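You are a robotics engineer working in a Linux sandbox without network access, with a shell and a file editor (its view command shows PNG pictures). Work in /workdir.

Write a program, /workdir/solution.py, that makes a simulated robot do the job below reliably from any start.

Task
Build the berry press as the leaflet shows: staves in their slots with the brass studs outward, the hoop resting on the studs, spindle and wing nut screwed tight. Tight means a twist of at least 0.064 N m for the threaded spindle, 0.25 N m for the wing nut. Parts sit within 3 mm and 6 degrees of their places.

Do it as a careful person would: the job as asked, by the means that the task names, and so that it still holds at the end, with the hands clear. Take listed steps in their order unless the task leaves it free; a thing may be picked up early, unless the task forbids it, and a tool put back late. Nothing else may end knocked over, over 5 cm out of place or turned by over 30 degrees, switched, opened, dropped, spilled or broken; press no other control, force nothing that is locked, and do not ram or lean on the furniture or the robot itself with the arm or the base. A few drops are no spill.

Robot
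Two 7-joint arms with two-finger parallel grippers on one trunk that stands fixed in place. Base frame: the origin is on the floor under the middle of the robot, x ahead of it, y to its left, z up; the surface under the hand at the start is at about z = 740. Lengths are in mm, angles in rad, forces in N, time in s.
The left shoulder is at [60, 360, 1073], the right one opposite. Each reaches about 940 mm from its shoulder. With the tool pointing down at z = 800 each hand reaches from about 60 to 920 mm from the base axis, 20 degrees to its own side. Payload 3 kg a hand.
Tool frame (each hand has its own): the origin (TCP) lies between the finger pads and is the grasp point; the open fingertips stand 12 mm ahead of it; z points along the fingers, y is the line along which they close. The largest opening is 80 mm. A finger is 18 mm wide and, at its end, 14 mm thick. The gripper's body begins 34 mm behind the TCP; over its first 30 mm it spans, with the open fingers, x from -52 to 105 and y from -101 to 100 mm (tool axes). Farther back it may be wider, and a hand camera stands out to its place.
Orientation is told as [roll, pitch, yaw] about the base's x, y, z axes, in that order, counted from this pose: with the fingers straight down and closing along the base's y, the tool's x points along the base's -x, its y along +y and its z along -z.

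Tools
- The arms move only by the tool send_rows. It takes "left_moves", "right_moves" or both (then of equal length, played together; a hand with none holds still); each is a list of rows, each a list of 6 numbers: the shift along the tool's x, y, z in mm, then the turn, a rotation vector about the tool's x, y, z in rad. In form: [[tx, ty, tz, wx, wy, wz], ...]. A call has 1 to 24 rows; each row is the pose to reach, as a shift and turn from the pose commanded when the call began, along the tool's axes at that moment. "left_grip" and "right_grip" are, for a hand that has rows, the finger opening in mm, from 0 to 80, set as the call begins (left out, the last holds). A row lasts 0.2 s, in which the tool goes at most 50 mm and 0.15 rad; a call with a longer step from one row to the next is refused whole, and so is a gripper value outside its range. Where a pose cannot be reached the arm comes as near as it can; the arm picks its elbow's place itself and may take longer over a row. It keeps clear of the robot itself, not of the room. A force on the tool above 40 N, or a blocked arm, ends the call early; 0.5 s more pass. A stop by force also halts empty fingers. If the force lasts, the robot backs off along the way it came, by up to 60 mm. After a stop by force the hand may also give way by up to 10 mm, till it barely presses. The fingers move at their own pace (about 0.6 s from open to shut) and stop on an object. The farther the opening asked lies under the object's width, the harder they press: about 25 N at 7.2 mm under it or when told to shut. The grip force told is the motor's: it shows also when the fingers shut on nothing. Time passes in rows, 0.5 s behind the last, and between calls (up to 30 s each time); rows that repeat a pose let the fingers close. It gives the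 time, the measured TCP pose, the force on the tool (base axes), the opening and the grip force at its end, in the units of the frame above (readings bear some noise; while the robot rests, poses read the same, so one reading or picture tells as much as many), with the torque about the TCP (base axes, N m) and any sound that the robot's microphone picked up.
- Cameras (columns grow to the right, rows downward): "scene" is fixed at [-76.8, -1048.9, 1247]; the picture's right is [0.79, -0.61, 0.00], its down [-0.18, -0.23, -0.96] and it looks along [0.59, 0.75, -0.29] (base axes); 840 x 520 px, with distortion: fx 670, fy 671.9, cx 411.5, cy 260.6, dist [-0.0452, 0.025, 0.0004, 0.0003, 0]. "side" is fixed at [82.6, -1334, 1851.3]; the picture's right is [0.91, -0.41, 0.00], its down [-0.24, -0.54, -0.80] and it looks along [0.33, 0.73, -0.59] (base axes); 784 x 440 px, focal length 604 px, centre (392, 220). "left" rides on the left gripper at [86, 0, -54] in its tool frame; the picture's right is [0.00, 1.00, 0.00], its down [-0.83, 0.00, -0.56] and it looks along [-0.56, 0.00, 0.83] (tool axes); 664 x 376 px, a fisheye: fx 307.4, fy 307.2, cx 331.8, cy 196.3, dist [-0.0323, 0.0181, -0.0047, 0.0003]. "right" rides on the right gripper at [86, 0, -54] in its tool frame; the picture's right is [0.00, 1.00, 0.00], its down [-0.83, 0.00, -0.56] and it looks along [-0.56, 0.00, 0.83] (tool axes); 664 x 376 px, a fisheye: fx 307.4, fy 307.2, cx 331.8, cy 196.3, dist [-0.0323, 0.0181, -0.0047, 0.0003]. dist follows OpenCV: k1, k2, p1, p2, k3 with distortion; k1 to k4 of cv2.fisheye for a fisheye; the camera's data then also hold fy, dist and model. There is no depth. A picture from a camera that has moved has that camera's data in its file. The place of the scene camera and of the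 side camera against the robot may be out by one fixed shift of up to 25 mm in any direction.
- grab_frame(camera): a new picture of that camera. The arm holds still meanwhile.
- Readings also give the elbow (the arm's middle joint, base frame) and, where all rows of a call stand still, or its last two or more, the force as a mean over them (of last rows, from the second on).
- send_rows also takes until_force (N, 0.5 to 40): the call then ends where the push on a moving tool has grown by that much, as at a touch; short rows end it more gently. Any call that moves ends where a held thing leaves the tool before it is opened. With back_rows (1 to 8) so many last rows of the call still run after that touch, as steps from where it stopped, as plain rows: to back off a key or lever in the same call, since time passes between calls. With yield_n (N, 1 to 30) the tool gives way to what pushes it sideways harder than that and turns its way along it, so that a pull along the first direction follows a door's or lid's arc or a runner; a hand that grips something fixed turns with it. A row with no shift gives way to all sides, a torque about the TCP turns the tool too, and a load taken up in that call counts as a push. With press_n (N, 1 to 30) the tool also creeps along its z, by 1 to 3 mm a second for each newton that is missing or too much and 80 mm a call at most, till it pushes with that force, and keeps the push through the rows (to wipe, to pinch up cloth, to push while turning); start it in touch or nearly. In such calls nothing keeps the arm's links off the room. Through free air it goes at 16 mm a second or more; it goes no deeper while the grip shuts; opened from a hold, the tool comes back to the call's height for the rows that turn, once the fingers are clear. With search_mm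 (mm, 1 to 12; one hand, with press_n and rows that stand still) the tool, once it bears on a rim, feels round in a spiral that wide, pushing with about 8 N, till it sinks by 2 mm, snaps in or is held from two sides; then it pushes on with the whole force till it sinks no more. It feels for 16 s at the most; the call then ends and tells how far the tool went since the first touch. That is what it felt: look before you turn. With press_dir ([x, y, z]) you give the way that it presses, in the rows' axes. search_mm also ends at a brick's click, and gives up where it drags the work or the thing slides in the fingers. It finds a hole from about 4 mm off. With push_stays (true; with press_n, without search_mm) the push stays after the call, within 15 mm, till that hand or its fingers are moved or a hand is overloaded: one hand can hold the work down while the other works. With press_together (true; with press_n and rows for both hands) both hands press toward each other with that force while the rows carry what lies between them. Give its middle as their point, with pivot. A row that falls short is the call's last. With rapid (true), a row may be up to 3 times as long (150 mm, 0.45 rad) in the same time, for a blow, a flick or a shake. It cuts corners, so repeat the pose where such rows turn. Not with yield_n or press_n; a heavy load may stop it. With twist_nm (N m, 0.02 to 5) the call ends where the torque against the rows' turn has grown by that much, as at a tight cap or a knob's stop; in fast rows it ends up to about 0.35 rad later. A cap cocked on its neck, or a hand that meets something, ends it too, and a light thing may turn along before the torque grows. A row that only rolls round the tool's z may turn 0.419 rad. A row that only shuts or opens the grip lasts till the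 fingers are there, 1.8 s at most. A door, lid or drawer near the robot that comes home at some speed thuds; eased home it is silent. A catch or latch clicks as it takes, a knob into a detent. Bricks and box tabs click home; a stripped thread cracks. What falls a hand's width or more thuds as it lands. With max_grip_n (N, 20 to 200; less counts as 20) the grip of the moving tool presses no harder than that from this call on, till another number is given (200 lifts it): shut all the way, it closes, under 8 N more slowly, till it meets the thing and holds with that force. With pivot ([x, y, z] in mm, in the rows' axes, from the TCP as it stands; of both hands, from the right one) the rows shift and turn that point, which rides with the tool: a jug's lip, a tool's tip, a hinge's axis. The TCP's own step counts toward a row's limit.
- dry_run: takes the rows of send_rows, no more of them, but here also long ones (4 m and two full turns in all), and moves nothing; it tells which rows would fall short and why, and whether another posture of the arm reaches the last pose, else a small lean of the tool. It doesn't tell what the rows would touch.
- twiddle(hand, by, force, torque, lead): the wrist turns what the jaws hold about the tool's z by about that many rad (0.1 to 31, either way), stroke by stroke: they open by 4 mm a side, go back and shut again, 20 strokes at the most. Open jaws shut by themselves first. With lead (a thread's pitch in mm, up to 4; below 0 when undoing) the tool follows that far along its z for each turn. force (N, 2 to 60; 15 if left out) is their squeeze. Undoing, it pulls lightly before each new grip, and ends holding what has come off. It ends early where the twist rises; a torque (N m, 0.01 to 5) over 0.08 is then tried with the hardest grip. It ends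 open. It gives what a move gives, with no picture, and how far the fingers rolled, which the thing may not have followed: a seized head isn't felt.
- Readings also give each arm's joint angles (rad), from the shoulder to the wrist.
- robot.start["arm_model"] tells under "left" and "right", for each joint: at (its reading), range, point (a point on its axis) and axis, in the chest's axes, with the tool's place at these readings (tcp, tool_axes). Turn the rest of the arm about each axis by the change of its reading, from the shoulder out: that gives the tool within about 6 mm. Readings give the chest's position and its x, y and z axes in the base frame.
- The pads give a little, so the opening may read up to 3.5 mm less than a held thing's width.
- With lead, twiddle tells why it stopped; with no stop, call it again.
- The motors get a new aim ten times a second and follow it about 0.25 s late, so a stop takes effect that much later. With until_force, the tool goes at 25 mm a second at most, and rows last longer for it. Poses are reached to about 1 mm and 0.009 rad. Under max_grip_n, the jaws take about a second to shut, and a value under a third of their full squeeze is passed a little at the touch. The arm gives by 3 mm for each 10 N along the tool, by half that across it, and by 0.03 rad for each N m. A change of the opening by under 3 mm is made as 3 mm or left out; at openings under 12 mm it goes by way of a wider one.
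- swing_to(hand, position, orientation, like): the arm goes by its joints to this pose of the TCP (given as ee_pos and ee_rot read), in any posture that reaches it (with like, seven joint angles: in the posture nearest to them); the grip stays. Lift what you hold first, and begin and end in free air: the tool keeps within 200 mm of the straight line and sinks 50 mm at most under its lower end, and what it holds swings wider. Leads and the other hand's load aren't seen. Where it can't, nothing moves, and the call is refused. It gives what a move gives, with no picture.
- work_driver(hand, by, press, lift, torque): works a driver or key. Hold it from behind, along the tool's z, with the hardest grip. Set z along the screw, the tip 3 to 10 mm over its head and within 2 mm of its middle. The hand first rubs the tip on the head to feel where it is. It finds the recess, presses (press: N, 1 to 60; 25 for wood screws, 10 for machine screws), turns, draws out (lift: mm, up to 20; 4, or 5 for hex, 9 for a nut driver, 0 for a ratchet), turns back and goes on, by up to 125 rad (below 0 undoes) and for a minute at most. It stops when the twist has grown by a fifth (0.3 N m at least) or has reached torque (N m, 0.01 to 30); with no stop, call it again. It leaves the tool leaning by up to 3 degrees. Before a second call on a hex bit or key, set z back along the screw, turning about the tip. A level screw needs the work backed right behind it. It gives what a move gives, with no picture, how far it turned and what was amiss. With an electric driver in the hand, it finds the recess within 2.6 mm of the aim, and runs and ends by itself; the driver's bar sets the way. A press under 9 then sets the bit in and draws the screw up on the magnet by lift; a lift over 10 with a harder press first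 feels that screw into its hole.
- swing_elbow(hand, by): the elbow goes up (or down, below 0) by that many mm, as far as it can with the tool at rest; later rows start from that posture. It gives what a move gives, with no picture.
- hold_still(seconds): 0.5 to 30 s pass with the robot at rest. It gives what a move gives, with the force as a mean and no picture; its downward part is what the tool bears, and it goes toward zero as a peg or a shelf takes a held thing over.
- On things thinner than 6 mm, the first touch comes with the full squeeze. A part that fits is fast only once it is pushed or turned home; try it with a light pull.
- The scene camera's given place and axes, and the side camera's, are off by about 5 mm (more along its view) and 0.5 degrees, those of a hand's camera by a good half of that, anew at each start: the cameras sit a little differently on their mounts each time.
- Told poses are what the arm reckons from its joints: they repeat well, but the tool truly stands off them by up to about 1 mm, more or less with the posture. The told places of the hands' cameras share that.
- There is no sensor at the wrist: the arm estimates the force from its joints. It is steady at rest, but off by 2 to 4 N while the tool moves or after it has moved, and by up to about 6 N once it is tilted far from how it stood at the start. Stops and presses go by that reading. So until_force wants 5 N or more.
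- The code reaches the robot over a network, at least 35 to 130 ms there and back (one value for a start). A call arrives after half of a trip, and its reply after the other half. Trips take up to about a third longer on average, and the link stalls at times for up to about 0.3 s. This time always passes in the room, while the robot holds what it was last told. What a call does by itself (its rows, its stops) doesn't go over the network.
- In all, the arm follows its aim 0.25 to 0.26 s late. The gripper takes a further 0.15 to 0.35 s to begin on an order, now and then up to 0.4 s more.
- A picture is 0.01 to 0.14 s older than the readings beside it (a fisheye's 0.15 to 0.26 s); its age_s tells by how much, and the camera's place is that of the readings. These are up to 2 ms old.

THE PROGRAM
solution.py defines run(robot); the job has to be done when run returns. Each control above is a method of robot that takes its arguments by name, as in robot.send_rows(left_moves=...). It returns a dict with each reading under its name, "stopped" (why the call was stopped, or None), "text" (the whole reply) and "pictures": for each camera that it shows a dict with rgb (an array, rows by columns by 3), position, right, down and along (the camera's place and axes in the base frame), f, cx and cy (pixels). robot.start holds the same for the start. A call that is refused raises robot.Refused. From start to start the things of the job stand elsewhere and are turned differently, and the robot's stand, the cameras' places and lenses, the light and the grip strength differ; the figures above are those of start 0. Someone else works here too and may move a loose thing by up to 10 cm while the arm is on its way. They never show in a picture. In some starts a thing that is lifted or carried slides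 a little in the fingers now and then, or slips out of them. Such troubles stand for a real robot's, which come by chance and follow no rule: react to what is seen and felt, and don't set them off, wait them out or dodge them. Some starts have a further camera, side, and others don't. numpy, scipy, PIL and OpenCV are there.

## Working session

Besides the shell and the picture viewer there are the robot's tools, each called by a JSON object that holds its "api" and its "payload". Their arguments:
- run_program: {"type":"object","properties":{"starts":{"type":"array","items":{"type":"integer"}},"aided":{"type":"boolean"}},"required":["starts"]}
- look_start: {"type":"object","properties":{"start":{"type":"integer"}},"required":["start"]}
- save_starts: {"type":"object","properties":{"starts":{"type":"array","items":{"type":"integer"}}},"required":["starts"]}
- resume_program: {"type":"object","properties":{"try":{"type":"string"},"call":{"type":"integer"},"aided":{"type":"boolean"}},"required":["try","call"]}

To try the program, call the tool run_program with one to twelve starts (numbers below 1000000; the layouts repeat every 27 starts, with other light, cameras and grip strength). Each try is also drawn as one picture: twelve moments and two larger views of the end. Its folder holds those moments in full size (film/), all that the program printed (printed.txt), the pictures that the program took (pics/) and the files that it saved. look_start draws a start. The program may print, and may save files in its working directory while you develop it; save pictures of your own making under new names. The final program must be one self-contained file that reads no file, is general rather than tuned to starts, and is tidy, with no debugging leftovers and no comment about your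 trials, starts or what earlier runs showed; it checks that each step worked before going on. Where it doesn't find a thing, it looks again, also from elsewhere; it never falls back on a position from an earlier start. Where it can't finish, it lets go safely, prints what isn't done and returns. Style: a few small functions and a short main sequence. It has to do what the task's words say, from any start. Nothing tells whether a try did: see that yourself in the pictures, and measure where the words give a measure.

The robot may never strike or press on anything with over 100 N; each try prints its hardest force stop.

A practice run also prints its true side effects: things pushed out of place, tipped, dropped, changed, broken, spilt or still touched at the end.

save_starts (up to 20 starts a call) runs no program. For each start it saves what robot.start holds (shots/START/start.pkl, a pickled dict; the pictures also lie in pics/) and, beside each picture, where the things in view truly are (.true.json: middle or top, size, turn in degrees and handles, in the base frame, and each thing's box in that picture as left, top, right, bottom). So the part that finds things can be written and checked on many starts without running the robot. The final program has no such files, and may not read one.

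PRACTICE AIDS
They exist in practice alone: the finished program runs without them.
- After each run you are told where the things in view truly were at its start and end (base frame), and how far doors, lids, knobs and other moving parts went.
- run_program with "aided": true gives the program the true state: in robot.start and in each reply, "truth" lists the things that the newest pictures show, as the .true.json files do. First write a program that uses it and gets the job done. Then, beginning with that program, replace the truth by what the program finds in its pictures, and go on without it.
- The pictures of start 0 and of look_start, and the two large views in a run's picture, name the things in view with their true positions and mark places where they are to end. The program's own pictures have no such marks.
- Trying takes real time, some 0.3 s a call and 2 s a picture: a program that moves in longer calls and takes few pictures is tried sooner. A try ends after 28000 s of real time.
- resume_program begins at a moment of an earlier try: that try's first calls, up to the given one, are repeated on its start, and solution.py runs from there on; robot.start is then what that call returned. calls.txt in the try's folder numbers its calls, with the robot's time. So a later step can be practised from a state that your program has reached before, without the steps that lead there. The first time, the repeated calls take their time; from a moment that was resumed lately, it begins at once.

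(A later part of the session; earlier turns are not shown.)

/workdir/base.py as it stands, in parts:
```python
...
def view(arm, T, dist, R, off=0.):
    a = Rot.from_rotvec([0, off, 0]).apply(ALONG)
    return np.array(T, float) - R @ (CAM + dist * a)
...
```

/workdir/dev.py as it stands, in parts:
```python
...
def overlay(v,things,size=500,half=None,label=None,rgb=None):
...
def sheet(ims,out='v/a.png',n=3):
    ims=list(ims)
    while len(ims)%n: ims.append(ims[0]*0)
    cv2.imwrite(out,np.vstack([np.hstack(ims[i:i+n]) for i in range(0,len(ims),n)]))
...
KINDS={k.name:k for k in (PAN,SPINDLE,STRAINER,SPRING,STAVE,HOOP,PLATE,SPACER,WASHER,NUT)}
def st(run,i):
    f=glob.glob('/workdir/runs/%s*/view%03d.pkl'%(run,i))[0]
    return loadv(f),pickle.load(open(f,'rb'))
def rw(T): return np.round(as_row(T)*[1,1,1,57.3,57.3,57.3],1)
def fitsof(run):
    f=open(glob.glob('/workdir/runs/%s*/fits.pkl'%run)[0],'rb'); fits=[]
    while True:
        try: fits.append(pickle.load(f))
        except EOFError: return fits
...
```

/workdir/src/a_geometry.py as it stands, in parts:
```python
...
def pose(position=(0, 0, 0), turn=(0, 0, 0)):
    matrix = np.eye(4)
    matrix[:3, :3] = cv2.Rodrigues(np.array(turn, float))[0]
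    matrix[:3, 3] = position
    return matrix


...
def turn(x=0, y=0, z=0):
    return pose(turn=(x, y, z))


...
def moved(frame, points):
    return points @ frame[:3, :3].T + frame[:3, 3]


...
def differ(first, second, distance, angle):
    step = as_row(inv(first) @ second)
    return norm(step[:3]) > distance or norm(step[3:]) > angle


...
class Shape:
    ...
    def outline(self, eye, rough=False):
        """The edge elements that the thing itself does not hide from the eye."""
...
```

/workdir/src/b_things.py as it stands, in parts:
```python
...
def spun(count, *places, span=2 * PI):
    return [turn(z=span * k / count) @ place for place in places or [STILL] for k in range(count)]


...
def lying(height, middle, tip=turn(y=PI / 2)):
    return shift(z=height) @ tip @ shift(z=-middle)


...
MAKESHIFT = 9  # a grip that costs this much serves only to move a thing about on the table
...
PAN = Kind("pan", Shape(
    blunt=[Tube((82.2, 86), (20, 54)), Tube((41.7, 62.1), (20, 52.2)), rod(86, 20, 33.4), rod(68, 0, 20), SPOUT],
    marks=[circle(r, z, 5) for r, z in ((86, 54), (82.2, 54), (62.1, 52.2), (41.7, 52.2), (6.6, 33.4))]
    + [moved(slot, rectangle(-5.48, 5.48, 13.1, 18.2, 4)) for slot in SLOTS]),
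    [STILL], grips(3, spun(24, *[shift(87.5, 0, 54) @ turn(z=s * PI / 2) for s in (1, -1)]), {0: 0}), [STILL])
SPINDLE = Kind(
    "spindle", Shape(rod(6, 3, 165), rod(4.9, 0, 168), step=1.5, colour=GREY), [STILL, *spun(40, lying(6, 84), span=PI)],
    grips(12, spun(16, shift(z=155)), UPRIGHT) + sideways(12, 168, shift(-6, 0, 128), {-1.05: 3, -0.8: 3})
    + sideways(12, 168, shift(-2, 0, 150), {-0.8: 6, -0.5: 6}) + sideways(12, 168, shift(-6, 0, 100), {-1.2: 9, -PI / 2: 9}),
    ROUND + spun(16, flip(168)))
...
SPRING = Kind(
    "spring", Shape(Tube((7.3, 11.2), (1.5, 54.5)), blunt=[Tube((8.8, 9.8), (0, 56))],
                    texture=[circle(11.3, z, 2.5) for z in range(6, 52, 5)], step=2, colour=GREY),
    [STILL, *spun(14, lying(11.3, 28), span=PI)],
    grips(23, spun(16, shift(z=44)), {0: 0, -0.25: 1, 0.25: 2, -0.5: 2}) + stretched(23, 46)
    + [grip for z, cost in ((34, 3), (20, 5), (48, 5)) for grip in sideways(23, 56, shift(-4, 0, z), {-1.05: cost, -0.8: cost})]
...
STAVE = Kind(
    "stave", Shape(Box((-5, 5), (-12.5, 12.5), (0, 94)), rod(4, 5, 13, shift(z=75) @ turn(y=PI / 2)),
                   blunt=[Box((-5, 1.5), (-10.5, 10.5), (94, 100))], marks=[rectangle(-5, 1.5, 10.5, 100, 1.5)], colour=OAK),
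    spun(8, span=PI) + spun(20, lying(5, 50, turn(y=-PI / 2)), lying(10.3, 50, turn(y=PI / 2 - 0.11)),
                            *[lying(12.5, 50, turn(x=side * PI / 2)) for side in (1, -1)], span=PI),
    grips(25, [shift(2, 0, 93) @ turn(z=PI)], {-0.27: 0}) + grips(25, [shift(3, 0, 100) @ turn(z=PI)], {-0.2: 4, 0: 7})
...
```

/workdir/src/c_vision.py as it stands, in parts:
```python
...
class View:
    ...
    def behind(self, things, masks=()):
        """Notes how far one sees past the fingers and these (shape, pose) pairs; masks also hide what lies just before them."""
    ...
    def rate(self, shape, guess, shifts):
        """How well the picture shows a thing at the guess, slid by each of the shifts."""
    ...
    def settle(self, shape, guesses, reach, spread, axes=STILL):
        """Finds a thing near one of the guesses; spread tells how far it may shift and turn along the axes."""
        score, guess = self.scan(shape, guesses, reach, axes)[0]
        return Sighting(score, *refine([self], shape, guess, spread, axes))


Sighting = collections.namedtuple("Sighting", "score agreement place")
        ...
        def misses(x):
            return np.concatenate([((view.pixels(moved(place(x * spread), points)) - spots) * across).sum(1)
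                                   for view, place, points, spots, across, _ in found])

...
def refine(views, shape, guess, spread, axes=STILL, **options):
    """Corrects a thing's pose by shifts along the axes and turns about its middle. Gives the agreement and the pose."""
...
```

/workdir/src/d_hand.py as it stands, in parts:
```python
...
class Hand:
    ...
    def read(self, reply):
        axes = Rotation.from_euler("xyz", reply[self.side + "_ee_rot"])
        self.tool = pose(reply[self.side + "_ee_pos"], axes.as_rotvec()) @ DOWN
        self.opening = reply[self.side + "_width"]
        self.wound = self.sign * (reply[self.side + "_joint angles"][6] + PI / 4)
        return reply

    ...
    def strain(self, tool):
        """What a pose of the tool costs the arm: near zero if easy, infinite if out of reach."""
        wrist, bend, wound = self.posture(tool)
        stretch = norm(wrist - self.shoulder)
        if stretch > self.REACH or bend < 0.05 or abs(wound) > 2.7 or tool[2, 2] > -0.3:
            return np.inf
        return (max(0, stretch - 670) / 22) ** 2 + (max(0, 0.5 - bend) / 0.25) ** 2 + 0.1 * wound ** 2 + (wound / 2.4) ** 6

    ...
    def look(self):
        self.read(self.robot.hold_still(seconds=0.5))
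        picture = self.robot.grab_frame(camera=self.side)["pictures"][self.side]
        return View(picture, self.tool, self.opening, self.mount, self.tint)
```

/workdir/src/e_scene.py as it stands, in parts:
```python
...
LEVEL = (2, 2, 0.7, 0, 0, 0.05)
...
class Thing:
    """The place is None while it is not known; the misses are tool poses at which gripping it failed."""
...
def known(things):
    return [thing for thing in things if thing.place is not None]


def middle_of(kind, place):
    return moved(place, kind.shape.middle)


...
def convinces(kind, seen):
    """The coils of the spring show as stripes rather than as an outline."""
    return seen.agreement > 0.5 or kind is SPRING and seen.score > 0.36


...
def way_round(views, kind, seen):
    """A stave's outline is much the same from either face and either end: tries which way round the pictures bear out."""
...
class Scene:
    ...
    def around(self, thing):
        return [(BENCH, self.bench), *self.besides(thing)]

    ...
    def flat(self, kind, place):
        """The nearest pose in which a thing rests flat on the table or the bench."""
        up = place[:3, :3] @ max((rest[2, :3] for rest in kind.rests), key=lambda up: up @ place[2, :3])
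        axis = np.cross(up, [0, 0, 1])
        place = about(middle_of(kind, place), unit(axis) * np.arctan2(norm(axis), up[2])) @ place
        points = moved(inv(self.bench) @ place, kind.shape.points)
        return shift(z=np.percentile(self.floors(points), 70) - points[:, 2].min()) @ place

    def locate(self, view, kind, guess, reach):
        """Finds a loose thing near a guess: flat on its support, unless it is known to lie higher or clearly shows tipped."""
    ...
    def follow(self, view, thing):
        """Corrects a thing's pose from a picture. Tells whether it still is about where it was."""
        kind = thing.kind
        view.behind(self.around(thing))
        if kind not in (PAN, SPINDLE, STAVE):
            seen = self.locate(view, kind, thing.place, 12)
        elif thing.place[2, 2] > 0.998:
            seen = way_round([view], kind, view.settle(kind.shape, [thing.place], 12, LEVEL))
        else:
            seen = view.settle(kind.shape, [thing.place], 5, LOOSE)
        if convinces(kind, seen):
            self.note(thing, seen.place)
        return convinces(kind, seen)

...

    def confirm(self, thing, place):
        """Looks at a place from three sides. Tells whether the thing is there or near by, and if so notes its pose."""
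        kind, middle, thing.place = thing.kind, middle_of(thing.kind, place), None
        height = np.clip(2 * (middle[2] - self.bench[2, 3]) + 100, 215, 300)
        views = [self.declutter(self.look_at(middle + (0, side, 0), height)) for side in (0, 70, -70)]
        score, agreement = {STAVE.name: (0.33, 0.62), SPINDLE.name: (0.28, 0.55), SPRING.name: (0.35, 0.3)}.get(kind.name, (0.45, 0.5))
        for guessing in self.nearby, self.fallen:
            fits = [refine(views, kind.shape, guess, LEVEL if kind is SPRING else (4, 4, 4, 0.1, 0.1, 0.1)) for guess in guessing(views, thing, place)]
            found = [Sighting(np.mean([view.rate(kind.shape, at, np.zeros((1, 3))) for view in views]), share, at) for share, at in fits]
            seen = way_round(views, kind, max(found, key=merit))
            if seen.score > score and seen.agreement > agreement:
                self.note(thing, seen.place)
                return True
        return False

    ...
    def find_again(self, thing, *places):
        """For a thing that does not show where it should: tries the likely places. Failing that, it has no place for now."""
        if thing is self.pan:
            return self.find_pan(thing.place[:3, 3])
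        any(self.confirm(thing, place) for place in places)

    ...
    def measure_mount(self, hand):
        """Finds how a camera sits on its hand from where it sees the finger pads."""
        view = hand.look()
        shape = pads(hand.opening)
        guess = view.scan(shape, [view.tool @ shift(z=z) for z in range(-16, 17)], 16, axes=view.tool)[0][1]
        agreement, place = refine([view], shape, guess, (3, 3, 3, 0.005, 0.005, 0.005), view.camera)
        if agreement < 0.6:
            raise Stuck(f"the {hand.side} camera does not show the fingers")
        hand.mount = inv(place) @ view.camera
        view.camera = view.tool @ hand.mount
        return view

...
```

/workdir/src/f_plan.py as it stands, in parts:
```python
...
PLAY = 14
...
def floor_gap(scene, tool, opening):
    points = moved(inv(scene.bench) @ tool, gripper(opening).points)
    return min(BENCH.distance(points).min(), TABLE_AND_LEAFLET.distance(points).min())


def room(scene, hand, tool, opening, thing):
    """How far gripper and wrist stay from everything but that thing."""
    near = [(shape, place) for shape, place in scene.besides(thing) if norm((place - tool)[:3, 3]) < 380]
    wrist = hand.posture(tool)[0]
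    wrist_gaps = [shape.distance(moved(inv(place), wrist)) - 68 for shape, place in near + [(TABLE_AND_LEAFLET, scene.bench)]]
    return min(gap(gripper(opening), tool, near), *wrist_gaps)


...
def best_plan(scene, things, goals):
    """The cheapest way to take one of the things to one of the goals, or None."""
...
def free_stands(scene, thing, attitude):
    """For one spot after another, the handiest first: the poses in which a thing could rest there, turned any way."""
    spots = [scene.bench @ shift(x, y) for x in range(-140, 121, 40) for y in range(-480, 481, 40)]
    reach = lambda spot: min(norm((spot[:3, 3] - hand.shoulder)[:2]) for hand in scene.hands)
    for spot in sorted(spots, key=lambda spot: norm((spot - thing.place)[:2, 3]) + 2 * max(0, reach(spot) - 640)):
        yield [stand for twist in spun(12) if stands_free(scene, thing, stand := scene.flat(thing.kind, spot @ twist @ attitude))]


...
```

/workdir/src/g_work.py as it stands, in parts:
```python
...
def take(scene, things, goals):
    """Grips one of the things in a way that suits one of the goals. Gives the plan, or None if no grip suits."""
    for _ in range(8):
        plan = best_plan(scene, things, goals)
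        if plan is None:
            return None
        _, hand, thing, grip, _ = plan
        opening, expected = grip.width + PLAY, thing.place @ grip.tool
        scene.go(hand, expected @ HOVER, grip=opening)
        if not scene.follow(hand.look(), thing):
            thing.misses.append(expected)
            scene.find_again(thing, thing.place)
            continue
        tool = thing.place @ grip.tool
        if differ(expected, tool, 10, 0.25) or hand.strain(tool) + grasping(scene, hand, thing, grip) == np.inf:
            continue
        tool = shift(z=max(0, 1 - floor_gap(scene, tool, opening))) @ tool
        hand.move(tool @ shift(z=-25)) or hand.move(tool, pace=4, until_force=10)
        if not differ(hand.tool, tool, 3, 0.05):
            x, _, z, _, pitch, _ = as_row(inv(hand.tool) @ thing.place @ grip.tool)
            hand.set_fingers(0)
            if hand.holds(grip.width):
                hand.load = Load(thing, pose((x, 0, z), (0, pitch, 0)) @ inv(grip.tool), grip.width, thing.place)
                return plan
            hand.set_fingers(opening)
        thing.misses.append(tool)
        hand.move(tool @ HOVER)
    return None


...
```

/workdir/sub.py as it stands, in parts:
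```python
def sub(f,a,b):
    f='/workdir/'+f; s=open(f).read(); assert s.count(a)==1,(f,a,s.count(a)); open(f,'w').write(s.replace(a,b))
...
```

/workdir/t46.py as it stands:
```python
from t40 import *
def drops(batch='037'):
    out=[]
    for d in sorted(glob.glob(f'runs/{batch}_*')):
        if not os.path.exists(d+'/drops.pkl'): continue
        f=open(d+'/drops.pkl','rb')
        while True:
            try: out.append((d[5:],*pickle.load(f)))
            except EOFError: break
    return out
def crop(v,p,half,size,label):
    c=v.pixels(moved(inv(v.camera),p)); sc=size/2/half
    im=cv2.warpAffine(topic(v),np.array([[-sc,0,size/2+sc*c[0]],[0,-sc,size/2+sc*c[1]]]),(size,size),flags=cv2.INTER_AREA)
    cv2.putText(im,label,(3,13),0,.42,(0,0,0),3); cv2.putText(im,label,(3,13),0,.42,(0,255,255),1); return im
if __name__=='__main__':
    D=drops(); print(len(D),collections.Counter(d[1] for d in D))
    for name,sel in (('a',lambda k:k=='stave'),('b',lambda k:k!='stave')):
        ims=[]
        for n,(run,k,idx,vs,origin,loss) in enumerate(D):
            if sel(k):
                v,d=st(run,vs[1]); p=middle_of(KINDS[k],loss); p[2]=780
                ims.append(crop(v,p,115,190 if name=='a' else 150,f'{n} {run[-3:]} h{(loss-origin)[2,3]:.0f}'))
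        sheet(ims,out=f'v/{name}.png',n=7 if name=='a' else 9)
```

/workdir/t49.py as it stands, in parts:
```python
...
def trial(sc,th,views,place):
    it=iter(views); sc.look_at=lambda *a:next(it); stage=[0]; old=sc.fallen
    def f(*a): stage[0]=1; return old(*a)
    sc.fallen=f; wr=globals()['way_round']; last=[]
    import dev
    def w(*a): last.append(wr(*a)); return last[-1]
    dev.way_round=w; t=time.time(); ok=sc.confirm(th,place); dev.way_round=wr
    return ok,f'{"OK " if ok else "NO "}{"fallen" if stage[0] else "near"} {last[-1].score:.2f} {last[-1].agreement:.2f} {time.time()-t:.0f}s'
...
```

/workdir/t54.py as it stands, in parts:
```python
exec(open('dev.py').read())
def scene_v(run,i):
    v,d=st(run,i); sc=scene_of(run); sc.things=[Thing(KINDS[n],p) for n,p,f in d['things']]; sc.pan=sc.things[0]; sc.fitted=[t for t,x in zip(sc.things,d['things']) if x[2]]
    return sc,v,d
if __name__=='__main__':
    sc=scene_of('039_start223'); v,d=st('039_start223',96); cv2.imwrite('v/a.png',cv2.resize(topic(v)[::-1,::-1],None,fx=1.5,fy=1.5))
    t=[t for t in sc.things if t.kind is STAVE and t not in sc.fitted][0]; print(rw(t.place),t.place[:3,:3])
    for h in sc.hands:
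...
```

```bash
cd /workdir; grep -n "SET DOWN" -B14 -A10 runs/040_start217/log.txt | cut -c1-200 | head -60; cat > t59.py <<'E'
from t54 import *
sc,v,d=scene_v('040_start217',101)
for t in sc.things:
    if t.kind is STAVE and t not in sc.fitted: print(None if t.place is None else (np.round(middle_of(STAVE,t.place)),np.round(t.place[:3,:3].T,2).tolist()))
t=[t for t in known(sc.things) if t.kind is STAVE and t.place[1,3]>440][0]
for h in sc.hands:
    for g in STAVE.grips:
        tool=t.place@g.tool
        if tool[2,2]<-.3: print(h.side,g.width,g.cost,np.round(tool[:3,3]),np.round(tool[:3,2],2),np.round(tool[:3,1],2),'strain %.1f floor %.1f room %.1f'%(h.strain(tool),floor_gap(sc,tool,g.width+PLAY),room(sc,h,tool,g.width+PLAY,t)))
sheet([overlay(st('040_start217',i)[0].behind([]),[(STAVE.shape,t.place)],half=110) for i in (98,99,100)])
print(rw(sc.bench))
E
python3 t59.py
```

```text
216-[497 884s]   INSPECT v89 False 0.84/0.52
217-[510 900s]   CONFIRM v90 stave False 0.30 0.57 [568.  49. 829.] axis [ 0.02 -0.02  1.  ] from [562.  49. 837.]
218-[510 900s] plan stave left cost 7.7 at [659. 264. 752.] lean 0.34>0.20 wound -2.0>1.7
219-[516 943s]   follow v93 stave True 0.65 [672.8 263.5 749. ] tilt 2 d [14.2 -0.5 -0.7 -0.7 -9.5  3.3]
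220-[519 947s] plan stave left cost 11.3 at [673. 264. 749.] lean 0.03>0.00 wound -1.9>1.5
221-[523 950s]   OTHER WAY ROUND v94 0.39>0.66
222-[523 950s]   follow v94 stave True 0.39 [667.7 263.9 855.7] tilt 178 d [ -1.8   0.4 106.7   2.2 180.   -0.1]
223-[523 950s] plan stave NONE
224-[523 950s]   STOPOVERS 4 [551.2 519.5 752.5 -53.3  89.8 -89.8] cpu 26
225-[523 950s] plan stave left cost 14.3 at [609. 242. 777.] lean 0.03>0.00 wound -0.3>0.2
226-[527 983s]   follow v95 stave True 0.76 [610.9 242.2 773.7] tilt 89 d [-1.8  3.1 -0.1  2.   0.8 -0.2]
227-[530 987s]   took, opening 10.1 off [ 0.6 -0.   0.2  0.   0.2 -0. ]
228-[534 993s]   hold v96 0.75/0.67/0.73 d [-0.4  0.4 -1.3] [-0.   0.1  0.1]
229-[537 998s]   ! send l F touch [595.6, 494.8, 756.5] [2.1, 1.2, 0.7] 10.1  
230:[539 1001s]   SET DOWN [551.2 519.5 752.5 -53.3  89.8 -89.8]
231-[539 1001s] plan stave NONE
232-[539 1001s]   STOPOVERS 11 [593.5 532.  740.    0.    0.   -0.5] cpu 1
233-[539 1001s] plan stave left cost 16.1 at [552. 519. 753.] lean 0.56>1.00 wound 0.4>-1.4
234-[543 1006s]   follow v97 stave True 0.84 [551.1 519.1 752.4] tilt 91 d [ 0.3  0.8 -0.6 -1.7  0.1 -1.7]
235-[543 1006s] plan stave NONE
236-[543 1006s]   STOPOVERS 0 None cpu 43
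237-[543 1006s] plan stave NONE
238-[555 1049s]   CONFIRM v98 stave True 0.59 0.70 [593. 491. 753.] axis [ 0.88 -0.48 -0.  ] from [593. 492. 751.]
239-[567 1063s]   OTHER WAY ROUND v101 0.64>0.75
240-[567 1063s]   CONFIRM v101 stave True 0.62 0.75 [665. 264. 801.] axis [ 0.01 -0.    1.  ] from [665. 264. 806.]
(array([593., 491., 753.]), [[-0.48, -0.88, 0.01], [-0.01, -0.01, -1.0], [0.88, -0.48, -0.0]])
None
None
left 10 9 [634. 473. 759.] [-0.83  0.45 -0.34] [ 0.48  0.88 -0.01] strain inf floor -15.2 room 4.6
left 10 10 [634. 473. 759.] [-0.68  0.36 -0.64] [ 0.48  0.88 -0.01] strain 0.0 floor -4.0 room 55.4
left 10 12 [634. 473. 759.] [-0.48  0.25 -0.84] [ 0.48  0.88 -0.01] strain 0.0 floor -2.6 room 78.3
left 10 9 [555. 516. 759.] [ 0.82 -0.45 -0.35] [-0.48 -0.88  0.01] strain 0.2 floor -14.6 room 56.9
left 10 10 [555. 516. 759.] [ 0.67 -0.37 -0.65] [-0.48 -0.88  0.01] strain 0.4 floor 5.0 room 86.5
left 10 12 [555. 516. 759.] [ 0.47 -0.26 -0.84] [-0.48 -0.88  0.01] strain 1.1 floor 4.9 room 100.0
left 10 9 [634. 473. 759.] [-0.83  0.45 -0.34] [-0.48 -0.88  0.01] strain inf floor -24.7 room 4.6
left 10 10 [634. 473. 759.] [-0.68  0.36 -0.64] [-0.48 -0.88  0.01] strain 2.3 floor -24.6 room 35.0
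left 10 9 [555. 516. 759.] [ 0.82 -0.45 -0.35] [ 0.48  0.88 -0.01] strain 0.4 floor -25.0 room 56.9
left 10 10 [555. 516. 759.] [ 0.67 -0.37 -0.65] [ 0.48  0.88 -0.01] strain 0.3 floor -24.5 room 86.5
left 10 14 [595. 495. 757.] [-0.32  0.17 -0.93] [ 0.48  0.88 -0.01] strain 0.0 floor 3.3 room 100.0
left 10 14 [595. 495. 757.] [-0.01 -0.01 -1.  ] [ 0.48  0.88 -0.01] strain 0.0 floor 5.8 room 100.0
left 10 14 [595. 495. 757.] [ 0.31 -0.18 -0.93] [-0.48 -0.88  0.01] strain 2.2 floor 3.3 room 100.0
left 10 14 [595. 495. 757.] [-0.01 -0.01 -1.  ] [-0.48 -0.88  0.01] strain inf floor 5.8 room 99.2
right 10 9 [634. 473. 759.] [-0.83  0.45 -0.34] [ 0.48  0.88 -0.01] strain inf floor -15.2 room 4.6
right 10 10 [634. 473. 759.] [-0.68  0.36 -0.64] [ 0.48  0.88 -0.01] strain inf floor -4.0 room 55.4
right 10 12 [634. 473. 759.] [-0.48  0.25 -0.84] [ 0.48  0.88 -0.01] strain inf floor -2.6 room 78.3
right 10 9 [555. 516. 759.] [ 0.82 -0.45 -0.35] [-0.48 -0.88  0.01] strain inf floor -14.6 room 45.6
right 10 10 [555. 516. 759.] [ 0.67 -0.37 -0.65] [-0.48 -0.88  0.01] strain inf floor 5.0 room 100.0
right 10 12 [555. 516. 759.] [ 0.47 -0.26 -0.84] [-0.48 -0.88  0.01] strain inf floor 4.9 room 100.0
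right 10 9 [634. 473. 759.] [-0.83  0.45 -0.34] [-0.48 -0.88  0.01] strain inf floor -24.7 room 4.6
right 10 10 [634. 473. 759.] [-0.68  0.36 -0.64] [-0.48 -0.88  0.01] strain inf floor -24.6 room 35.0
right 10 9 [555. 516. 759.] [ 0.82 -0.45 -0.35] [ 0.48  0.88 -0.01] strain inf floor -25.0 room 45.6
right 10 10 [555. 516. 759.] [ 0.67 -0.37 -0.65] [ 0.48  0.88 -0.01] strain inf floor -24.5 room 100.0
right 10 14 [595. 495. 757.] [-0.32  0.17 -0.93] [ 0.48  0.88 -0.01] strain inf floor 3.3 room 100.0
right 10 14 [595. 495. 757.] [-0.01 -0.01 -1.  ] [ 0.48  0.88 -0.01] strain inf floor 5.8 room 100.0
right 10 14 [595. 495. 757.] [ 0.31 -0.18 -0.93] [-0.48 -0.88  0.01] strain inf floor 3.3 room 100.0
right 10 14 [595. 495. 757.] [-0.01 -0.01 -1.  ] [-0.48 -0.88  0.01] strain inf floor 5.8 room 99.2
[729.   50.7 740.    0.    0.   -0.5]
```

```bash
cd /workdir; cat > t60.py <<'E'
from t54 import *
sc,v,d=scene_v('040_start217',98)
for t in sc.things:
    if t.kind is STAVE and t not in sc.fitted: print(None if t.place is None else (np.round(middle_of(STAVE,t.place)),np.round(t.place[:3,:3].T,2).tolist()))
t=[t for t in sc.things if t.kind is STAVE and t.place is None][-1]
t.place=[f for f in fitsof('040_start217') if f[0]==97][-1][2]; print(rw(t.place))
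kind=STAVE; as_it_lies=pose(-middle_of(kind,t.place))@t.place
n=0
for stands in free_stands(sc,t,as_it_lies):
    if not stands: continue
    p=best_plan(sc,[t],stands)
    onward=[sc.flat(kind, pose(middle_of(kind, stands[0])) @ twist) for twist in spun(12)]
    ok=[s for s in stands if best_plan(sc,[Thing(kind,s)],onward)]
    q=best_plan(sc,[t],ok)
    print(np.round(middle_of(kind,stands[0])),len(stands),p and round(p.cost,1),len(ok),q and round(q.cost,1)); n+=1
    if n>14: break
E
python3 t60.py
```

```text
None
None
(array([665., 264., 806.]), [[-1.0, 0.0, -0.03], [0.0, 1.0, -0.0], [0.03, -0.0, -1.0]])
[551.1 519.1 752.4 -55.8  90.5 -90.3]
[594. 532. 753.] 12 11.1 6 11.1
[593. 492. 753.] 6 11.4 2 14.3
[634. 532. 753.] 12 11.4 7 11.4
[633. 492. 753.] 4 11.5 3 11.5
[674. 531. 753.] 12 11.5 8 11.5
[673. 491. 753.] 4 11.6 3 11.6
[713. 491. 753.] 4 11.6 0 None
[714. 531. 753.] 12 11.6 7 11.6
[753. 490. 753.] 4 11.7 0 None
[754. 530. 753.] 12 11.7 7 11.7
[793. 490. 753.] 4 11.8 0 None
[794. 530. 753.] 12 11.9 5 14.2
[751. 211. 763.] 2 14.9 0 None
[710. 131. 753.] 1 None 0 None
[833. 490. 753.] 4 12.0 1 15.9
```

```bash
cd /workdir; grep -v "steer" runs/040_start240/log.txt | sed -n 14,60p | cut -c1-200; cat t53.py t49.py t48.py | head -80
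```

```text
[31 89s]   search v8 hoop 0.58 0.56 [836.6 107.  748.5   0.    0.   -3. ]
[31 89s] plan pan right cost 0.3 at [ 821. -160.  739.] lean 0.00>0.00 wound 0.1>-0.1
[39 109s]   took, opening 4.2 off [ 0.6  0.   0.7  0.  -0.2  0. ]
[45 119s] pan [ 647.3 -118.4  738.7    0.     0.   174.2]
[50 130s]   follow v11 pan True 0.96 [ 647.9 -118.1  740.3] tilt 0 d [-0.5 -0.4  1.6  0.   0.  -0. ]
[58 140s] calibrated left [-0.  -0.3  0.3 -0.2  0.   0. ] pan [ 648.4 -117.7  740.8    0.     0.   174.1]
[63 150s]   follow v14 pan True 0.96 [ 647.3 -117.9  739.6] tilt 0 d [ 1.   0.3 -1.2  0.   0.  -0. ]
[71 161s] calibrated right [ 0.2 -0.3  0.2 -0.2 -0.1  0.1] pan [ 647.6 -118.3  739.7    0.     0.   174. ]
[71 161s] === spindle (cpu 48 wall 334)
[71 161s] plan spindle right cost 1.4 at [ 846. -520.  749.] lean 0.25>0.25 wound -0.7>-0.0
[75 168s]   follow v17 spindle True 0.69 [ 849.8 -519.4  748.9] tilt 0 d [ 3.7  0.6  0.1  0.   0.  -0. ]
[78 172s]   took, opening 11.8 off [-0.6  0.  -0.8  0.  -0.2  0. ]
[80 176s]   ! send r the held thing left the tool [686.0, -194.8, 1016.9] [-0.5, 0.2, 0.0] 0.0 {'heard': 'thud'} 
[80 176s]   lowered True height 93.8
[81 177s]   LOST
[93 190s]   CONFIRM v18 spindle False 0.45 0.53 [ 763. -200.  752.] axis [0.13 0.99 0.1 ] from [ 685. -195.  823.]
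[105 213s]   CONFIRM v21 spindle False 0.22 0.36 [ 768. -514.  762.] axis [ 0.98  0.2  -0.03] from [ 850. -519.  833.]
[109 228s]   follow v24 spacer True 0.84/0.86 [ 840.9 -442.6  748.8] tilt 0 d [ 0.2 -0.5  0.2  0.   0.  -3.4]
[113 233s]   search v25 spindle 0.51 0.69 [ 749.5 -276.   744.2  -60.6   74.4   60.6]
[125 251s]   CONFIRM v26 spindle True 0.41 0.58 [ 769. -200.  742.] axis [0.12 0.98 0.14] from [ 767. -194.  744.]
[125 251s] plan spindle NONE
[125 251s]   STOPOVERS 0 None cpu 0
[125 251s] plan spindle NONE
[137 264s]   CONFIRM v29 spindle True 0.43 0.57 [ 769. -198.  742.] axis [0.14 0.99 0.09] from [ 769. -200.  742.]
[137 264s] plan spindle NONE
[137 264s]   STOPOVERS 0 None cpu 0
[137 264s] plan spindle NONE
[149 277s]   CONFIRM v32 spindle True 0.39 0.56 [ 769. -200.  742.] axis [0.12 0.98 0.14] from [ 769. -198.  742.]
[149 277s] plan spindle NONE
[149 277s]   STOPOVERS 0 None cpu 0
[149 277s] plan spindle NONE
[161 290s]   CONFIRM v35 spindle True 0.41 0.63 [ 767. -200.  746.] axis [0.14 0.98 0.1 ] from [ 769. -200.  742.]
[161 290s] plan spindle NONE
[161 290s]   STOPOVERS 0 None cpu 0
[161 290s] plan spindle NONE
[173 303s]   CONFIRM v38 spindle True 0.45 0.56 [ 765. -198.  749.] axis [0.18 0.98 0.03] from [ 767. -200.  746.]
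[173 303s] plan spindle right cost 5.1 at [ 750. -281.  746.] lean 0.55>1.05 wound -2.2>1.2
[177 311s]   follow v41 spindle False 0.44 [ 750.4 -280.5  746.4] tilt 88 d [ 0.  0. -0.  0. -0.  0.]
[189 326s]   CONFIRM v42 spindle True 0.44 0.57 [ 766. -198.  748.] axis [0.18 0.98 0.03] from [ 765. -198.  749.]
[189 326s] plan spindle right cost 10.4 at [ 751. -281.  746.] lean 0.55>1.05 wound -2.2>1.2
[193 335s]   follow v45 spindle False 0.43 [ 750.6 -280.7  746.1] tilt 89 d [ 0.  0. -0.  0.  0.  0.]
[205 350s]   CONFIRM v46 spindle True 0.43 0.57 [ 765. -198.  750.] axis [0.19 0.98 0.01] from [ 766. -198.  748.]
[205 350s] plan spindle right cost 15.0 at [ 749. -280.  749.] lean 0.53>1.05 wound -2.2>1.2
[209 358s]   follow v49 spindle True 0.57 [ 751.9 -280.2  745.9] tilt 87 d [ 2.7 -2.4  0.6 -0.1 -2.6  0. ]
[212 362s]   took, opening 10.6 off [-0.2  0.   0.7 -0.   0.2 -0. ]
[213 364s]   FORCED DROP spindle [  0.  -0. 164.]
[214 365s]   ! send r  [759.3, -241.1, 920.4] [0.2, -0.2, 1.2] 80.2 {'heard': 'thud'} 
exec(open('dev.py').read())
run=sys.argv[1]; F=fitsof(run); ims=[]
for i in map(int,sys.argv[2:]):
    v,d=st(run,i); fs=[f for f in F if f[0]==i]
    fs=[max(fs,key=lambda f:f[3])] if fs else []
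    im=overlay(v,[(KINDS[f[1]].shape,f[2]) for f in fs],size=450,half=130,label='v%d %s'%(i,[(f[1],round(f[3],2)) for f in fs]))
    ims.append(im)
sheet(ims)
from t48 import *
def trial(sc,th,views,place):
    it=iter(views); sc.look_at=lambda *a:next(it); stage=[0]; old=sc.fallen
    def f(*a): stage[0]=1; return old(*a)
    sc.fallen=f; wr=globals()['way_round']; last=[]
    import dev
    def w(*a): last.append(wr(*a)); return last[-1]
    dev.way_round=w; t=time.time(); ok=sc.confirm(th,place); dev.way_round=wr
    return ok,f'{"OK " if ok else "NO "}{"fallen" if stage[0] else "near"} {last[-1].score:.2f} {last[-1].agreement:.2f} {time.time()-t:.0f}s'
if __name__=='__main__':
  ns=[int(a) for a in sys.argv[2:]] or range(int(sys.argv[1]),len(D),2); res={}
  for n in ns:
    sc,th,V,origin,loss=setup(n); far=norm((origin-loss)[:2,3])>60
    if far: print(n,th.kind.name,'far'); continue
    ok,txt=trial(sc,th,[V[0],V[2],V[3]],origin); e=''
    if ok and th.kind is STAVE: e=err(th.place,n)
    elif ok:
        tr=[t for t in st(D[n][0],D[n][3][1])[1]['truth'] if th.kind.name.split()[-1] in t['name']]
        e=(f"err {np.round(middle_of(th.kind,th.place)-tr[0]['centre'])} tilt {tr[0]['tilt']:.0f}" if tr and norm(middle_of(th.kind,th.place)-tr[0]['centre'])<40 else f'moved {np.round((th.place-origin)[:3,3])}')+f' ({np.degrees(np.arccos(th.place[2,2])):.0f})'
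    print(n,th.kind.name[:7],txt,e,flush=True); res[n]=th.place
  pickle.dump(res,open(f'/tmp/t49_{sys.argv[1]}.pkl','wb'))
from t46 import *
D=drops(); GT=pickle.load(open('stavegt.pkl','rb'))
def setup(n):
    run,k,idx,vs,origin,loss=D[n]; V=[st(run,i) for i in vs]; sc=scene_at(V[0][1]); th=sc.things[idx]; th.trail=[middle_of(th.kind,origin),middle_of(th.kind,loss)]
    prev=[m for m in GT if m<n and D[m][0]==run]
    if prev:
        old=[P for t,ag,P in GT[prev[-1]][1]]
        for t in sc.things:
            if t.kind is STAVE and t is not th and t not in sc.fitted: t.place=None
        old=[P for P in old if norm((P-origin)[:2,3])>12 and not any(norm((P-f.place)[:3,3])<8 for f in sc.fitted)]
        for t,P in zip([t for t in sc.things if t.kind is STAVE and t is not th and t not in sc.fitted],old): t.place=P
    return sc,th,[v for v,_ in V],origin,loss
def leanings(place):
    return [about(place[:3,3],place[:3,:3]@(x,y,0))@shift(z=4)@place for x in np.arange(-1,1.01,.08) for y in (-.45,-.22,0,.22,.45)]
def err(P,n):
    e=[(norm(middle_of(STAVE,P)-middle_of(STAVE,Q)),norm(as_row(inv(Q)@P)[3:]),Q is GT[n][0]) for t,ag,Q in GT[n][1]]
    d,a,own=min(e); return f'{"OWN" if own else "oth"} {d:4.1f} {a:.2f}' if d<8 else 'FALSE %d'%d
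def joint(views,kind,P):
    ag,P=refine(views,kind.shape,P,(4,4,4,.1,.1,.1)); return Sighting(np.mean([v.rate(kind.shape,P,np.zeros((1,3))) for v in views]),ag,P)
if __name__=='__main__':
  for n in GT:
    sc,th,V,origin,loss=setup(n); t=time.time()
    views=[sc.declutter(V[i]).behind(sc.around(th)) for i in (0,2,3)]
    c=[g for v in views for g in v.scan(STAVE.shape,leanings(origin),16)[:2]]
    s=max((joint(views,STAVE,P) for _,P in c),key=merit); s=way_round(views,STAVE,s)
    s1=joint(views[:1],STAVE,c[0][1])
    print(n,f'{c[0][0]:.2f} single {s1.score:.2f} {s1.agreement:.2f} {err(s1.place,n)} | {s.score:.2f} {s.agreement:.2f} {err(s.place,n)} | true',np.round(joint(views,STAVE,GT[n][0])[:2],2),f'{time.time()-t:.0f}s')
```

```bash
cd /workdir; cp -r src src_040; cat > e1.py <<'E'
from sub import *
f='src/e_scene.py'
sub(f,'''    """The coils of the spring show as stripes rather than as an outline."""
    return seen.agreement > 0.5 or kind is SPRING and seen.score > 0.36''','''    """Coils and threads show as stripes rather than as an outline."""
    return seen.agreement > 0.5 or kind in (SPRING, SPINDLE) and seen.score > 0.36''')
sub(f,'''        if kind not in (PAN, SPINDLE, STAVE):
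            seen = self.locate(view, kind, thing.place, 12)
        elif thing.place[2, 2] > 0.998:
            seen = way_round([view], kind, view.settle(kind.shape, [thing.place], 12, LEVEL))
''','''        if kind not in (PAN, SPINDLE, STAVE) or abs(thing.place[2, 2]) < 0.2:
            seen = self.locate(view, kind, thing.place, 12)
        elif thing.place[2, 2] > 0.998:
            seen = view.settle(kind.shape, [thing.place], 12, LEVEL)
''')
sub(f,'''    def confirm(self, thing, place):''','''    def pin_down(self, views, kind, guess):
        """Fits a guess to several pictures: flat on its support, unless it clearly shows otherwise."""
        agreement, place = refine(views, kind.shape, guess, LEVEL if kind is SPRING else (4, 4, 4, 0.1, 0.1, 0.1))
        flat = self.flat(kind, place)
        if not differ(place, flat, 20, 0.2) and (level := refine(views, kind.shape, flat, LEVEL))[0] > agreement - 0.06:
            agreement, place = level
        sunk = moved(place, kind.shape.points)[:, 2].min() < self.bench[2, 3] - 12
        return Sighting(0 if sunk else np.mean([view.rate(kind.shape, place, np.zeros((1, 3))) for view in views]), agreement, place)

    def confirm(self, thing, place):''')
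sub(f,'''            fits = [refine(views, kind.shape, guess, LEVEL if kind is SPRING else (4, 4, 4, 0.1, 0.1, 0.1)) for guess in guessing(views, thing, place)]
            found = [Sighting(np.mean([view.rate(kind.shape, at, np.zeros((1, 3))) for view in views]), share, at) for share, at in fits]
            seen = way_round(views, kind, max(found, key=merit))
''','''            seen = way_round(views, kind, max((self.pin_down(views, kind, guess) for guess in guessing(views, thing, place)), key=merit))
''')
f='src/g_work.py'
sub(f,'''        if not scene.follow(hand.look(), thing):
            thing.misses.append(expected)
            scene.find_again(thing, thing.place)
            continue
''','''        view = hand.look()
        if not scene.follow(view, thing):
            thing.misses.append(expected)
            scene.find_again(thing, thing.place)
            continue
        if grip.cost < MAKESHIFT:
            thing.place = way_round([view], thing.kind, Sighting(0, 0, thing.place)).place
''')
E
python3 e1.py; cat > t61.py <<'E'
from t49 import *
from t54 import scene_v
for i in (18,26,29,32,35,38,42,46):
    sc,v,d=scene_v('040_start240',i); th=[t for t in sc.things if t.kind is SPINDLE][0]
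    V=[st('040_start240',j)[0] for j in (i,i+1,i+2)]
    p=pose([760,-200,746])@turn(z=np.arctan2(.98,.17))@lying(0,84) if i>18 else pose([685,-195,740])
    ok,txt=trial(sc,th,V,p); print(i,txt,None if not ok else (np.round(middle_of(SPINDLE,th.place)),np.round(th.place[:3,2],2)))
for i in (41,45,49):
    sc,v,d=scene_v('040_start240',i); th=[t for t in sc.things if t.kind is SPINDLE][0]
    s=sc.locate(v.behind(sc.around(th)),SPINDLE,th.place,12); print(i,s[:2],np.round(middle_of(SPINDLE,s.place),1),np.round(s.place[:3,2],2))
E
python3 t61.py; (python3 t49.py 0 > /tmp/a0.txt &  python3 t49.py 1 > /tmp/a1.txt; wait; sort -n /tmp/a0.txt /tmp/a1.txt | paste - - | cut -c1-200)
```

```text
0 spindle OK near 0.38 0.68 2s moved [-1. -1.  1.] (0)	1 straine OK near 0.74 0.84 2s err [ 0. -0.  1.] tilt 0 (0)
2 spring OK near 0.51 0.76 2s err [-1. -0.  2.] tilt 0 (0)	3 stave OK near 0.46 0.77 3s OWN  0.5 0.00
4 stave OK near 0.44 0.73 2s OWN  0.6 0.01	5 hoop OK near 0.64 0.53 3s err [ 1. -0.  0.] tilt 0 (0)
6 pressure plate far	7 spacer OK near 0.65 0.79 2s moved [-0. -0.  1.] (0)
8 washer far	9 wing nu OK near 0.64 0.81 2s moved [ 0. -0. -0.] (0)
10 spindle OK near 0.40 0.79 1s moved [-2. -0.  1.] (0)	11 straine OK near 0.71 0.83 1s err [ 0. -1.  0.] tilt 0 (0)
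12 spring far	13 stave OK near 0.44 0.75 2s OWN  0.6 0.02
14 stave OK fallen 0.43 0.76 85s OWN  0.4 0.02	15 stave OK near 0.52 0.76 3s OWN  0.8 0.02
16 stave OK near 0.45 0.74 3s OWN  0.2 0.01	17 hoop OK near 0.67 0.59 2s err [ 0. -1. -1.] tilt 0 (0)
18 pressure plate far	19 spacer OK near 0.78 0.83 1s moved [-1.  0. -1.] (0)
20 washer far	21 wing nu OK near 0.57 0.77 2s moved [-1. -1.  1.] (0)
22 spindle OK near 0.42 0.85 2s moved [ 0. -0.  1.] (0)	23 straine OK near 0.67 0.71 1s err [ 0.  0. -1.] tilt 13 (13)
24 spring OK fallen 0.44 0.52 5s err [-1.  0.  0.] tilt 90 (90)	25 stave OK near 0.48 0.76 2s OWN  0.4 0.01
26 stave OK near 0.45 0.72 2s OWN  0.7 0.02	27 stave OK near 0.50 0.76 2s OWN  0.8 0.02
28 stave OK near 0.49 0.73 3s OWN  0.2 0.00	29 hoop OK near 0.67 0.60 3s err [-0.  0. -0.] tilt 0 (0)
30 pressur OK near 0.76 0.93 1s err [-0. -0.  0.] tilt 0 (0)	31 spacer OK near 0.57 0.76 1s err [-0.  0.  1.] tilt 15 (15)
32 washer OK near 0.64 0.68 1s moved [-0. -1.  1.] (0)	33 wing nu OK near 0.51 0.76 2s moved [-2. -2.  0.] (0)
34 stave OK near 0.61 0.77 2s OWN  0.1 0.00	35 stave OK near 0.57 0.74 2s OWN  0.3 0.01
36 stave OK near 0.60 0.77 2s OWN  0.1 0.00	37 hoop OK near 0.69 0.63 2s err [ 1. -1. -1.] tilt 0 (0)
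38 pressur OK fallen 0.75 0.92 25s err [-1. -1.  0.] tilt 0 (0)	39 spacer OK near 0.76 0.84 2s err [-0. -0.  0.] tilt 0 (0)
40 washer OK near 0.66 0.72 1s moved [-2. -0.  0.] (0)	41 wing nu OK near 0.68 0.81 2s moved [-1. -0. -0.] (0)
42 spindle OK near 0.40 0.70 1s moved [-1. -0.  1.] (0)	43 straine OK near 0.73 0.83 2s err [ 0. -1.  1.] tilt 0 (0)
44 spring OK near 0.39 0.43 1s err [-0. -1. -0.] tilt 90 (90)	45 stave OK fallen 0.60 0.72 81s OWN  0.6 0.01
46 stave OK near 0.51 0.75 2s OWN  0.3 0.01	47 stave NO fallen 0.41 0.53 101s 
48 stave OK near 0.44 0.73 2s OWN  0.8 0.03	49 hoop OK near 0.63 0.54 2s err [ 1.  1. -1.] tilt 0 (0)
50 pressur OK near 0.72 0.85 1s err [0. 0. 0.] tilt 0 (0)	51 spacer OK near 0.77 0.86 2s moved [-0.  0. -1.] (0)
52 washer OK near 0.64 0.62 1s moved [-0. -1.  1.] (0)	53 wing nu OK near 0.63 0.74 2s moved [-0. -1.  1.] (0)
54 stave OK near 0.49 0.69 2s OWN  0.2 0.00	55 stave OK near 0.47 0.81 3s OWN  0.7 0.02
56 stave OK near 0.48 0.74 3s OWN  0.6 0.02	57 stave OK near 0.48 0.73 3s OWN  0.8 0.02
58 hoop far	59 pressur OK near 0.66 0.82 2s err [ 0. -0. -0.] tilt 0 (0)
60 spacer OK near 0.75 0.83 1s err [ 0. -1.  0.] tilt 0 (0)	61 washer OK near 0.65 0.65 1s moved [-1.  0.  0.] (0)
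62 spindle OK near 0.40 0.75 1s moved [-3.  0.  2.] (0)	63 straine OK near 0.74 0.85 1s err [-1.  0. -0.] tilt 0 (0)
64 spring OK near 0.45 0.62 1s err [-1.  0. -0.] tilt 0 (0)	65 stave OK near 0.52 0.78 3s OWN  0.4 0.01
66 stave OK near 0.56 0.70 2s OWN  0.2 0.01	67 stave OK near 0.45 0.75 3s OWN  0.3 0.01
68 stave OK near 0.60 0.77 3s OWN  0.1 0.00	69 hoop OK near 0.69 0.60 3s err [ 1. -1. -2.] tilt 0 (0)
70 pressur OK near 0.74 0.91 2s err [-1. -1. -0.] tilt 0 (0)	71 spacer OK near 0.68 0.82 2s err [-0. -0. -1.] tilt 0 (0)
72 spindle OK near 0.40 0.78 2s moved [-1.  1.  1.] (0)	73 straine OK near 0.74 0.85 2s err [ 1. -0.  1.] tilt 0 (0)
74 spring OK near 0.53 0.73 2s err [ 1. -0.  1.] tilt 0 (0)	75 stave far
76 stave OK near 0.55 0.76 3s OWN  0.7 0.02	77 stave OK near 0.55 0.77 3s OWN  1.0 0.03
78 stave OK near 0.48 0.75 3s OWN  0.7 0.02	79 hoop OK near 0.68 0.65 3s err [ 0. -0. -1.] tilt 0 (0)
80 pressur OK near 0.71 0.81 1s err [1. 0. 0.] tilt 13 (13)	81 spacer OK near 0.75 0.83 2s err [1. 1. 1.] tilt 0 (0)
82 washer OK near 0.62 0.69 1s moved [-1.  1.  0.] (0)	83 wing nu OK near 0.66 0.73 2s moved [0. 1. 0.] (0)Traceback (most recent call last):
  File "/workdir/t61.py", line 4, in <module>
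    sc,v,d=scene_v('040_start240',i); th=[t for t in sc.things if t.kind is SPINDLE][0]
                                         ~~~~~~~~~~~~~~~~~~~~~~~~~~~~~~~~~~~~~~~~~~~^^^
IndexError: list index out of range
```

```bash
cd /workdir; cat > t61.py <<'E'
from t54 import *
for i in (18,26,29,32,35,38,42,46):
    sc,v,d=scene_v('040_start240',i); th=[t for t in sc.things if t.kind is SPINDLE][0]
    it=iter([st('040_start240',j)[0] for j in (i,i+1,i+2)]); sc.look_at=lambda *a:next(it)
    p=pose([760,-200,746])@turn(z=np.arctan2(.98,.17))@lying(0,84) if i>18 else pose([685,-195,740])
    ok=sc.confirm(th,p); print(i,ok,None if not ok else (np.round(middle_of(SPINDLE,th.place)),np.round(th.place[:3,2],2)))
for i in (41,45,49):
    sc,v,d=scene_v('040_start240',i); th=[t for t in sc.things if t.kind is SPINDLE][0]
    s=sc.locate(v.behind(sc.around(th)),SPINDLE,th.place,12); print(i,s[:2],np.round(middle_of(SPINDLE,s.place),1),np.round(s.place[:3,2],2))
E
python3 t61.py; tail -30 runs/040_start240/log.txt | cut -c1-170
```

```text
18 False None
26 True (array([ 766., -198.,  748.]), array([0.18, 0.98, 0.02]))
29 True (array([ 767., -198.,  747.]), array([0.17, 0.98, 0.04]))
32 True (array([ 766., -198.,  748.]), array([0.18, 0.98, 0.02]))
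35 True (array([ 765., -197.,  750.]), array([0.17, 0.98, 0.03]))
38 True (array([ 765., -198.,  749.]), array([0.18, 0.98, 0.02]))
42 True (array([ 764., -200.,  751.]), array([0.16, 0.99, 0.06]))
46 False None
41 (np.float64(0.42956419237384397), np.float64(0.42638522298206816)) [ 766.8 -198.8  744.6] [0.17 0.99 0.  ]
45 (np.float64(0.4066963808590066), np.float64(0.5748702111417652)) [ 767.2 -199.8  747.3] [0.17 0.97 0.18]
49 (np.float64(0.41649204736076456), np.float64(0.5323206249613366)) [ 767.2 -198.6  744.7] [0.18 0.98 0.  ]
[372 622s]   CONFIRM v86 spindle True 0.40 0.56 [ 766. -198.  748.] axis [0.18 0.98 0.03] from [ 764. -196.  748.]
[372 622s] plan spindle right cost 35.3 at [ 751. -281.  746.] lean 0.55>1.05 wound -2.2>1.2
[376 630s]   follow v89 spindle False 0.38 [ 751.1 -280.6  746. ] tilt 88 d [-0.  0.  0. -0. -0.  0.]
[388 645s]   CONFIRM v90 spindle True 0.43 0.65 [ 766. -198.  749.] axis [0.18 0.98 0.03] from [ 766. -198.  748.]
[388 645s] plan spindle right cost 40.0 at [ 751. -280.  747.] lean 0.55>1.05 wound -2.2>1.2
[392 653s]   follow v93 spindle True 0.53 [ 753.5 -279.5  744.2] tilt 86 d [ 2.9 -2.5  1.2 -0.3 -2.4  0. ]
[395 657s]   took, opening 11.0 off [-1.   0.   2.1 -0.  -0.  -0. ]
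[400 668s]   hold v94 0.45/0.46/0.62 d [5.1 0.4 7.9] [-0.1 -4.3  0.1]
[404 674s]   hold v95 0.61/0.67/0.48 d [8.8 0.  6.7] [-0.   0.4  0. ]
[408 678s]   hold v96 0.66/0.66/0.50 d [-0.2 -0.1  0.2] [-0.   0.2  0. ]
[408 678s]   lowest 0.0 of 4.1
[411 683s]   steer miss [-0.27 -0.13 -0.4 ] rot [ 0.1 -0.  -0.1]
[412 685s]   lowered True height -0.1
[413 686s]   ! send r  [652.9, -132.7, 917.2] [0.0, -2.4, 1.3] 25.8 {'heard': 'thud'} 
[419 695s]   INSPECT v98 False 0.97/0.23
[431 708s]   CONFIRM v99 spindle False 0.36 0.45 [608.  -0. 756.] axis [-0.48  0.85 -0.2 ] from [ 648. -118.  853.]
[439 736s]   search v103 spindle 0.40 0.85 [ 952.  -274.6  774.7  -68.7   79.5   56.2]
[451 756s]   CONFIRM v104 spindle False 0.55 0.52 [ 985. -169.  743.] axis [ 0.1   0.99 -0.07] from [ 967. -193.  762.]
[456 776s]   search v107 spindle 0.38 0.60 [621.2 -85.3 744.7 -82.4  59.7  82.4]
[471 811s]   CONFIRM v108 spindle False 0.34 0.43 [596.  -6. 782.] axis [-0.32  0.86 -0.41] from [595.  -6. 745.]
[476 834s]   search v111 spindle 0.45 0.82 [990.3   3.5 744.9 -68.   70.1  68. ]
[488 851s]   CONFIRM v112 spindle False 0.49 0.53 [991.  88. 747.] axis [-0.01  1.    0.04] from [993.  87. 745.]
[493 870s]   search v115 spindle 0.37 0.51 [ 527.9 -766.9  744.7  -69.2   69.3   69.2]
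[505 886s]   CONFIRM v116 spindle False 0.18 0.31 [ 457. -686.  852.] axis [ 0.01 -0.    1.  ] from [ 528. -683.  745.]
[513 915s]   search v120 spindle 0.36 0.65 [ 685.1  -48.8  744.4 -101.3   41.3  101.3]
[527 944s]   CONFIRM v121 spindle False 0.37 0.53 [596.  -2. 779.] axis [-0.31  0.86 -0.41] from [625.  10. 744.]
[531 960s]   search v124 spindle 0.43 0.74 [984.4 -83.5 745.3 -68.2  70.   68.2]
[545 989s]   CONFIRM v125 spindle False 0.40 0.51 [1004.   89.  746.] axis [-0.31  0.91  0.28] from [987.   0. 745.]
[550 1007s]   search v128 spindle 0.40 0.63 [613.  -80.  744.8 -80.7  61.1  80.7]
[555 1019s]   search v129 spindle 0.36 0.88 [ 982.7 -257.4  744.7  -68.2   70.    68.2]
```

```bash
cd /workdir; cat > t62.py <<'E'
exec(open('dev.py').read())
run='040_start240'; F=fitsof(run); ims=[]
for i in (93,94,95,96):
    v,d=st(run,i); fs=[f for f in F if f[0]==i]; f=max(fs,key=lambda f:f[3])
    ims.append(overlay(v,[(KINDS[f[1]].shape,f[2])],size=640,half=190,label='v%d %s'%(i,round(f[3],2))))
sheet(ims,n=2)
E
python3 t62.py
```

```text
(no output)
```

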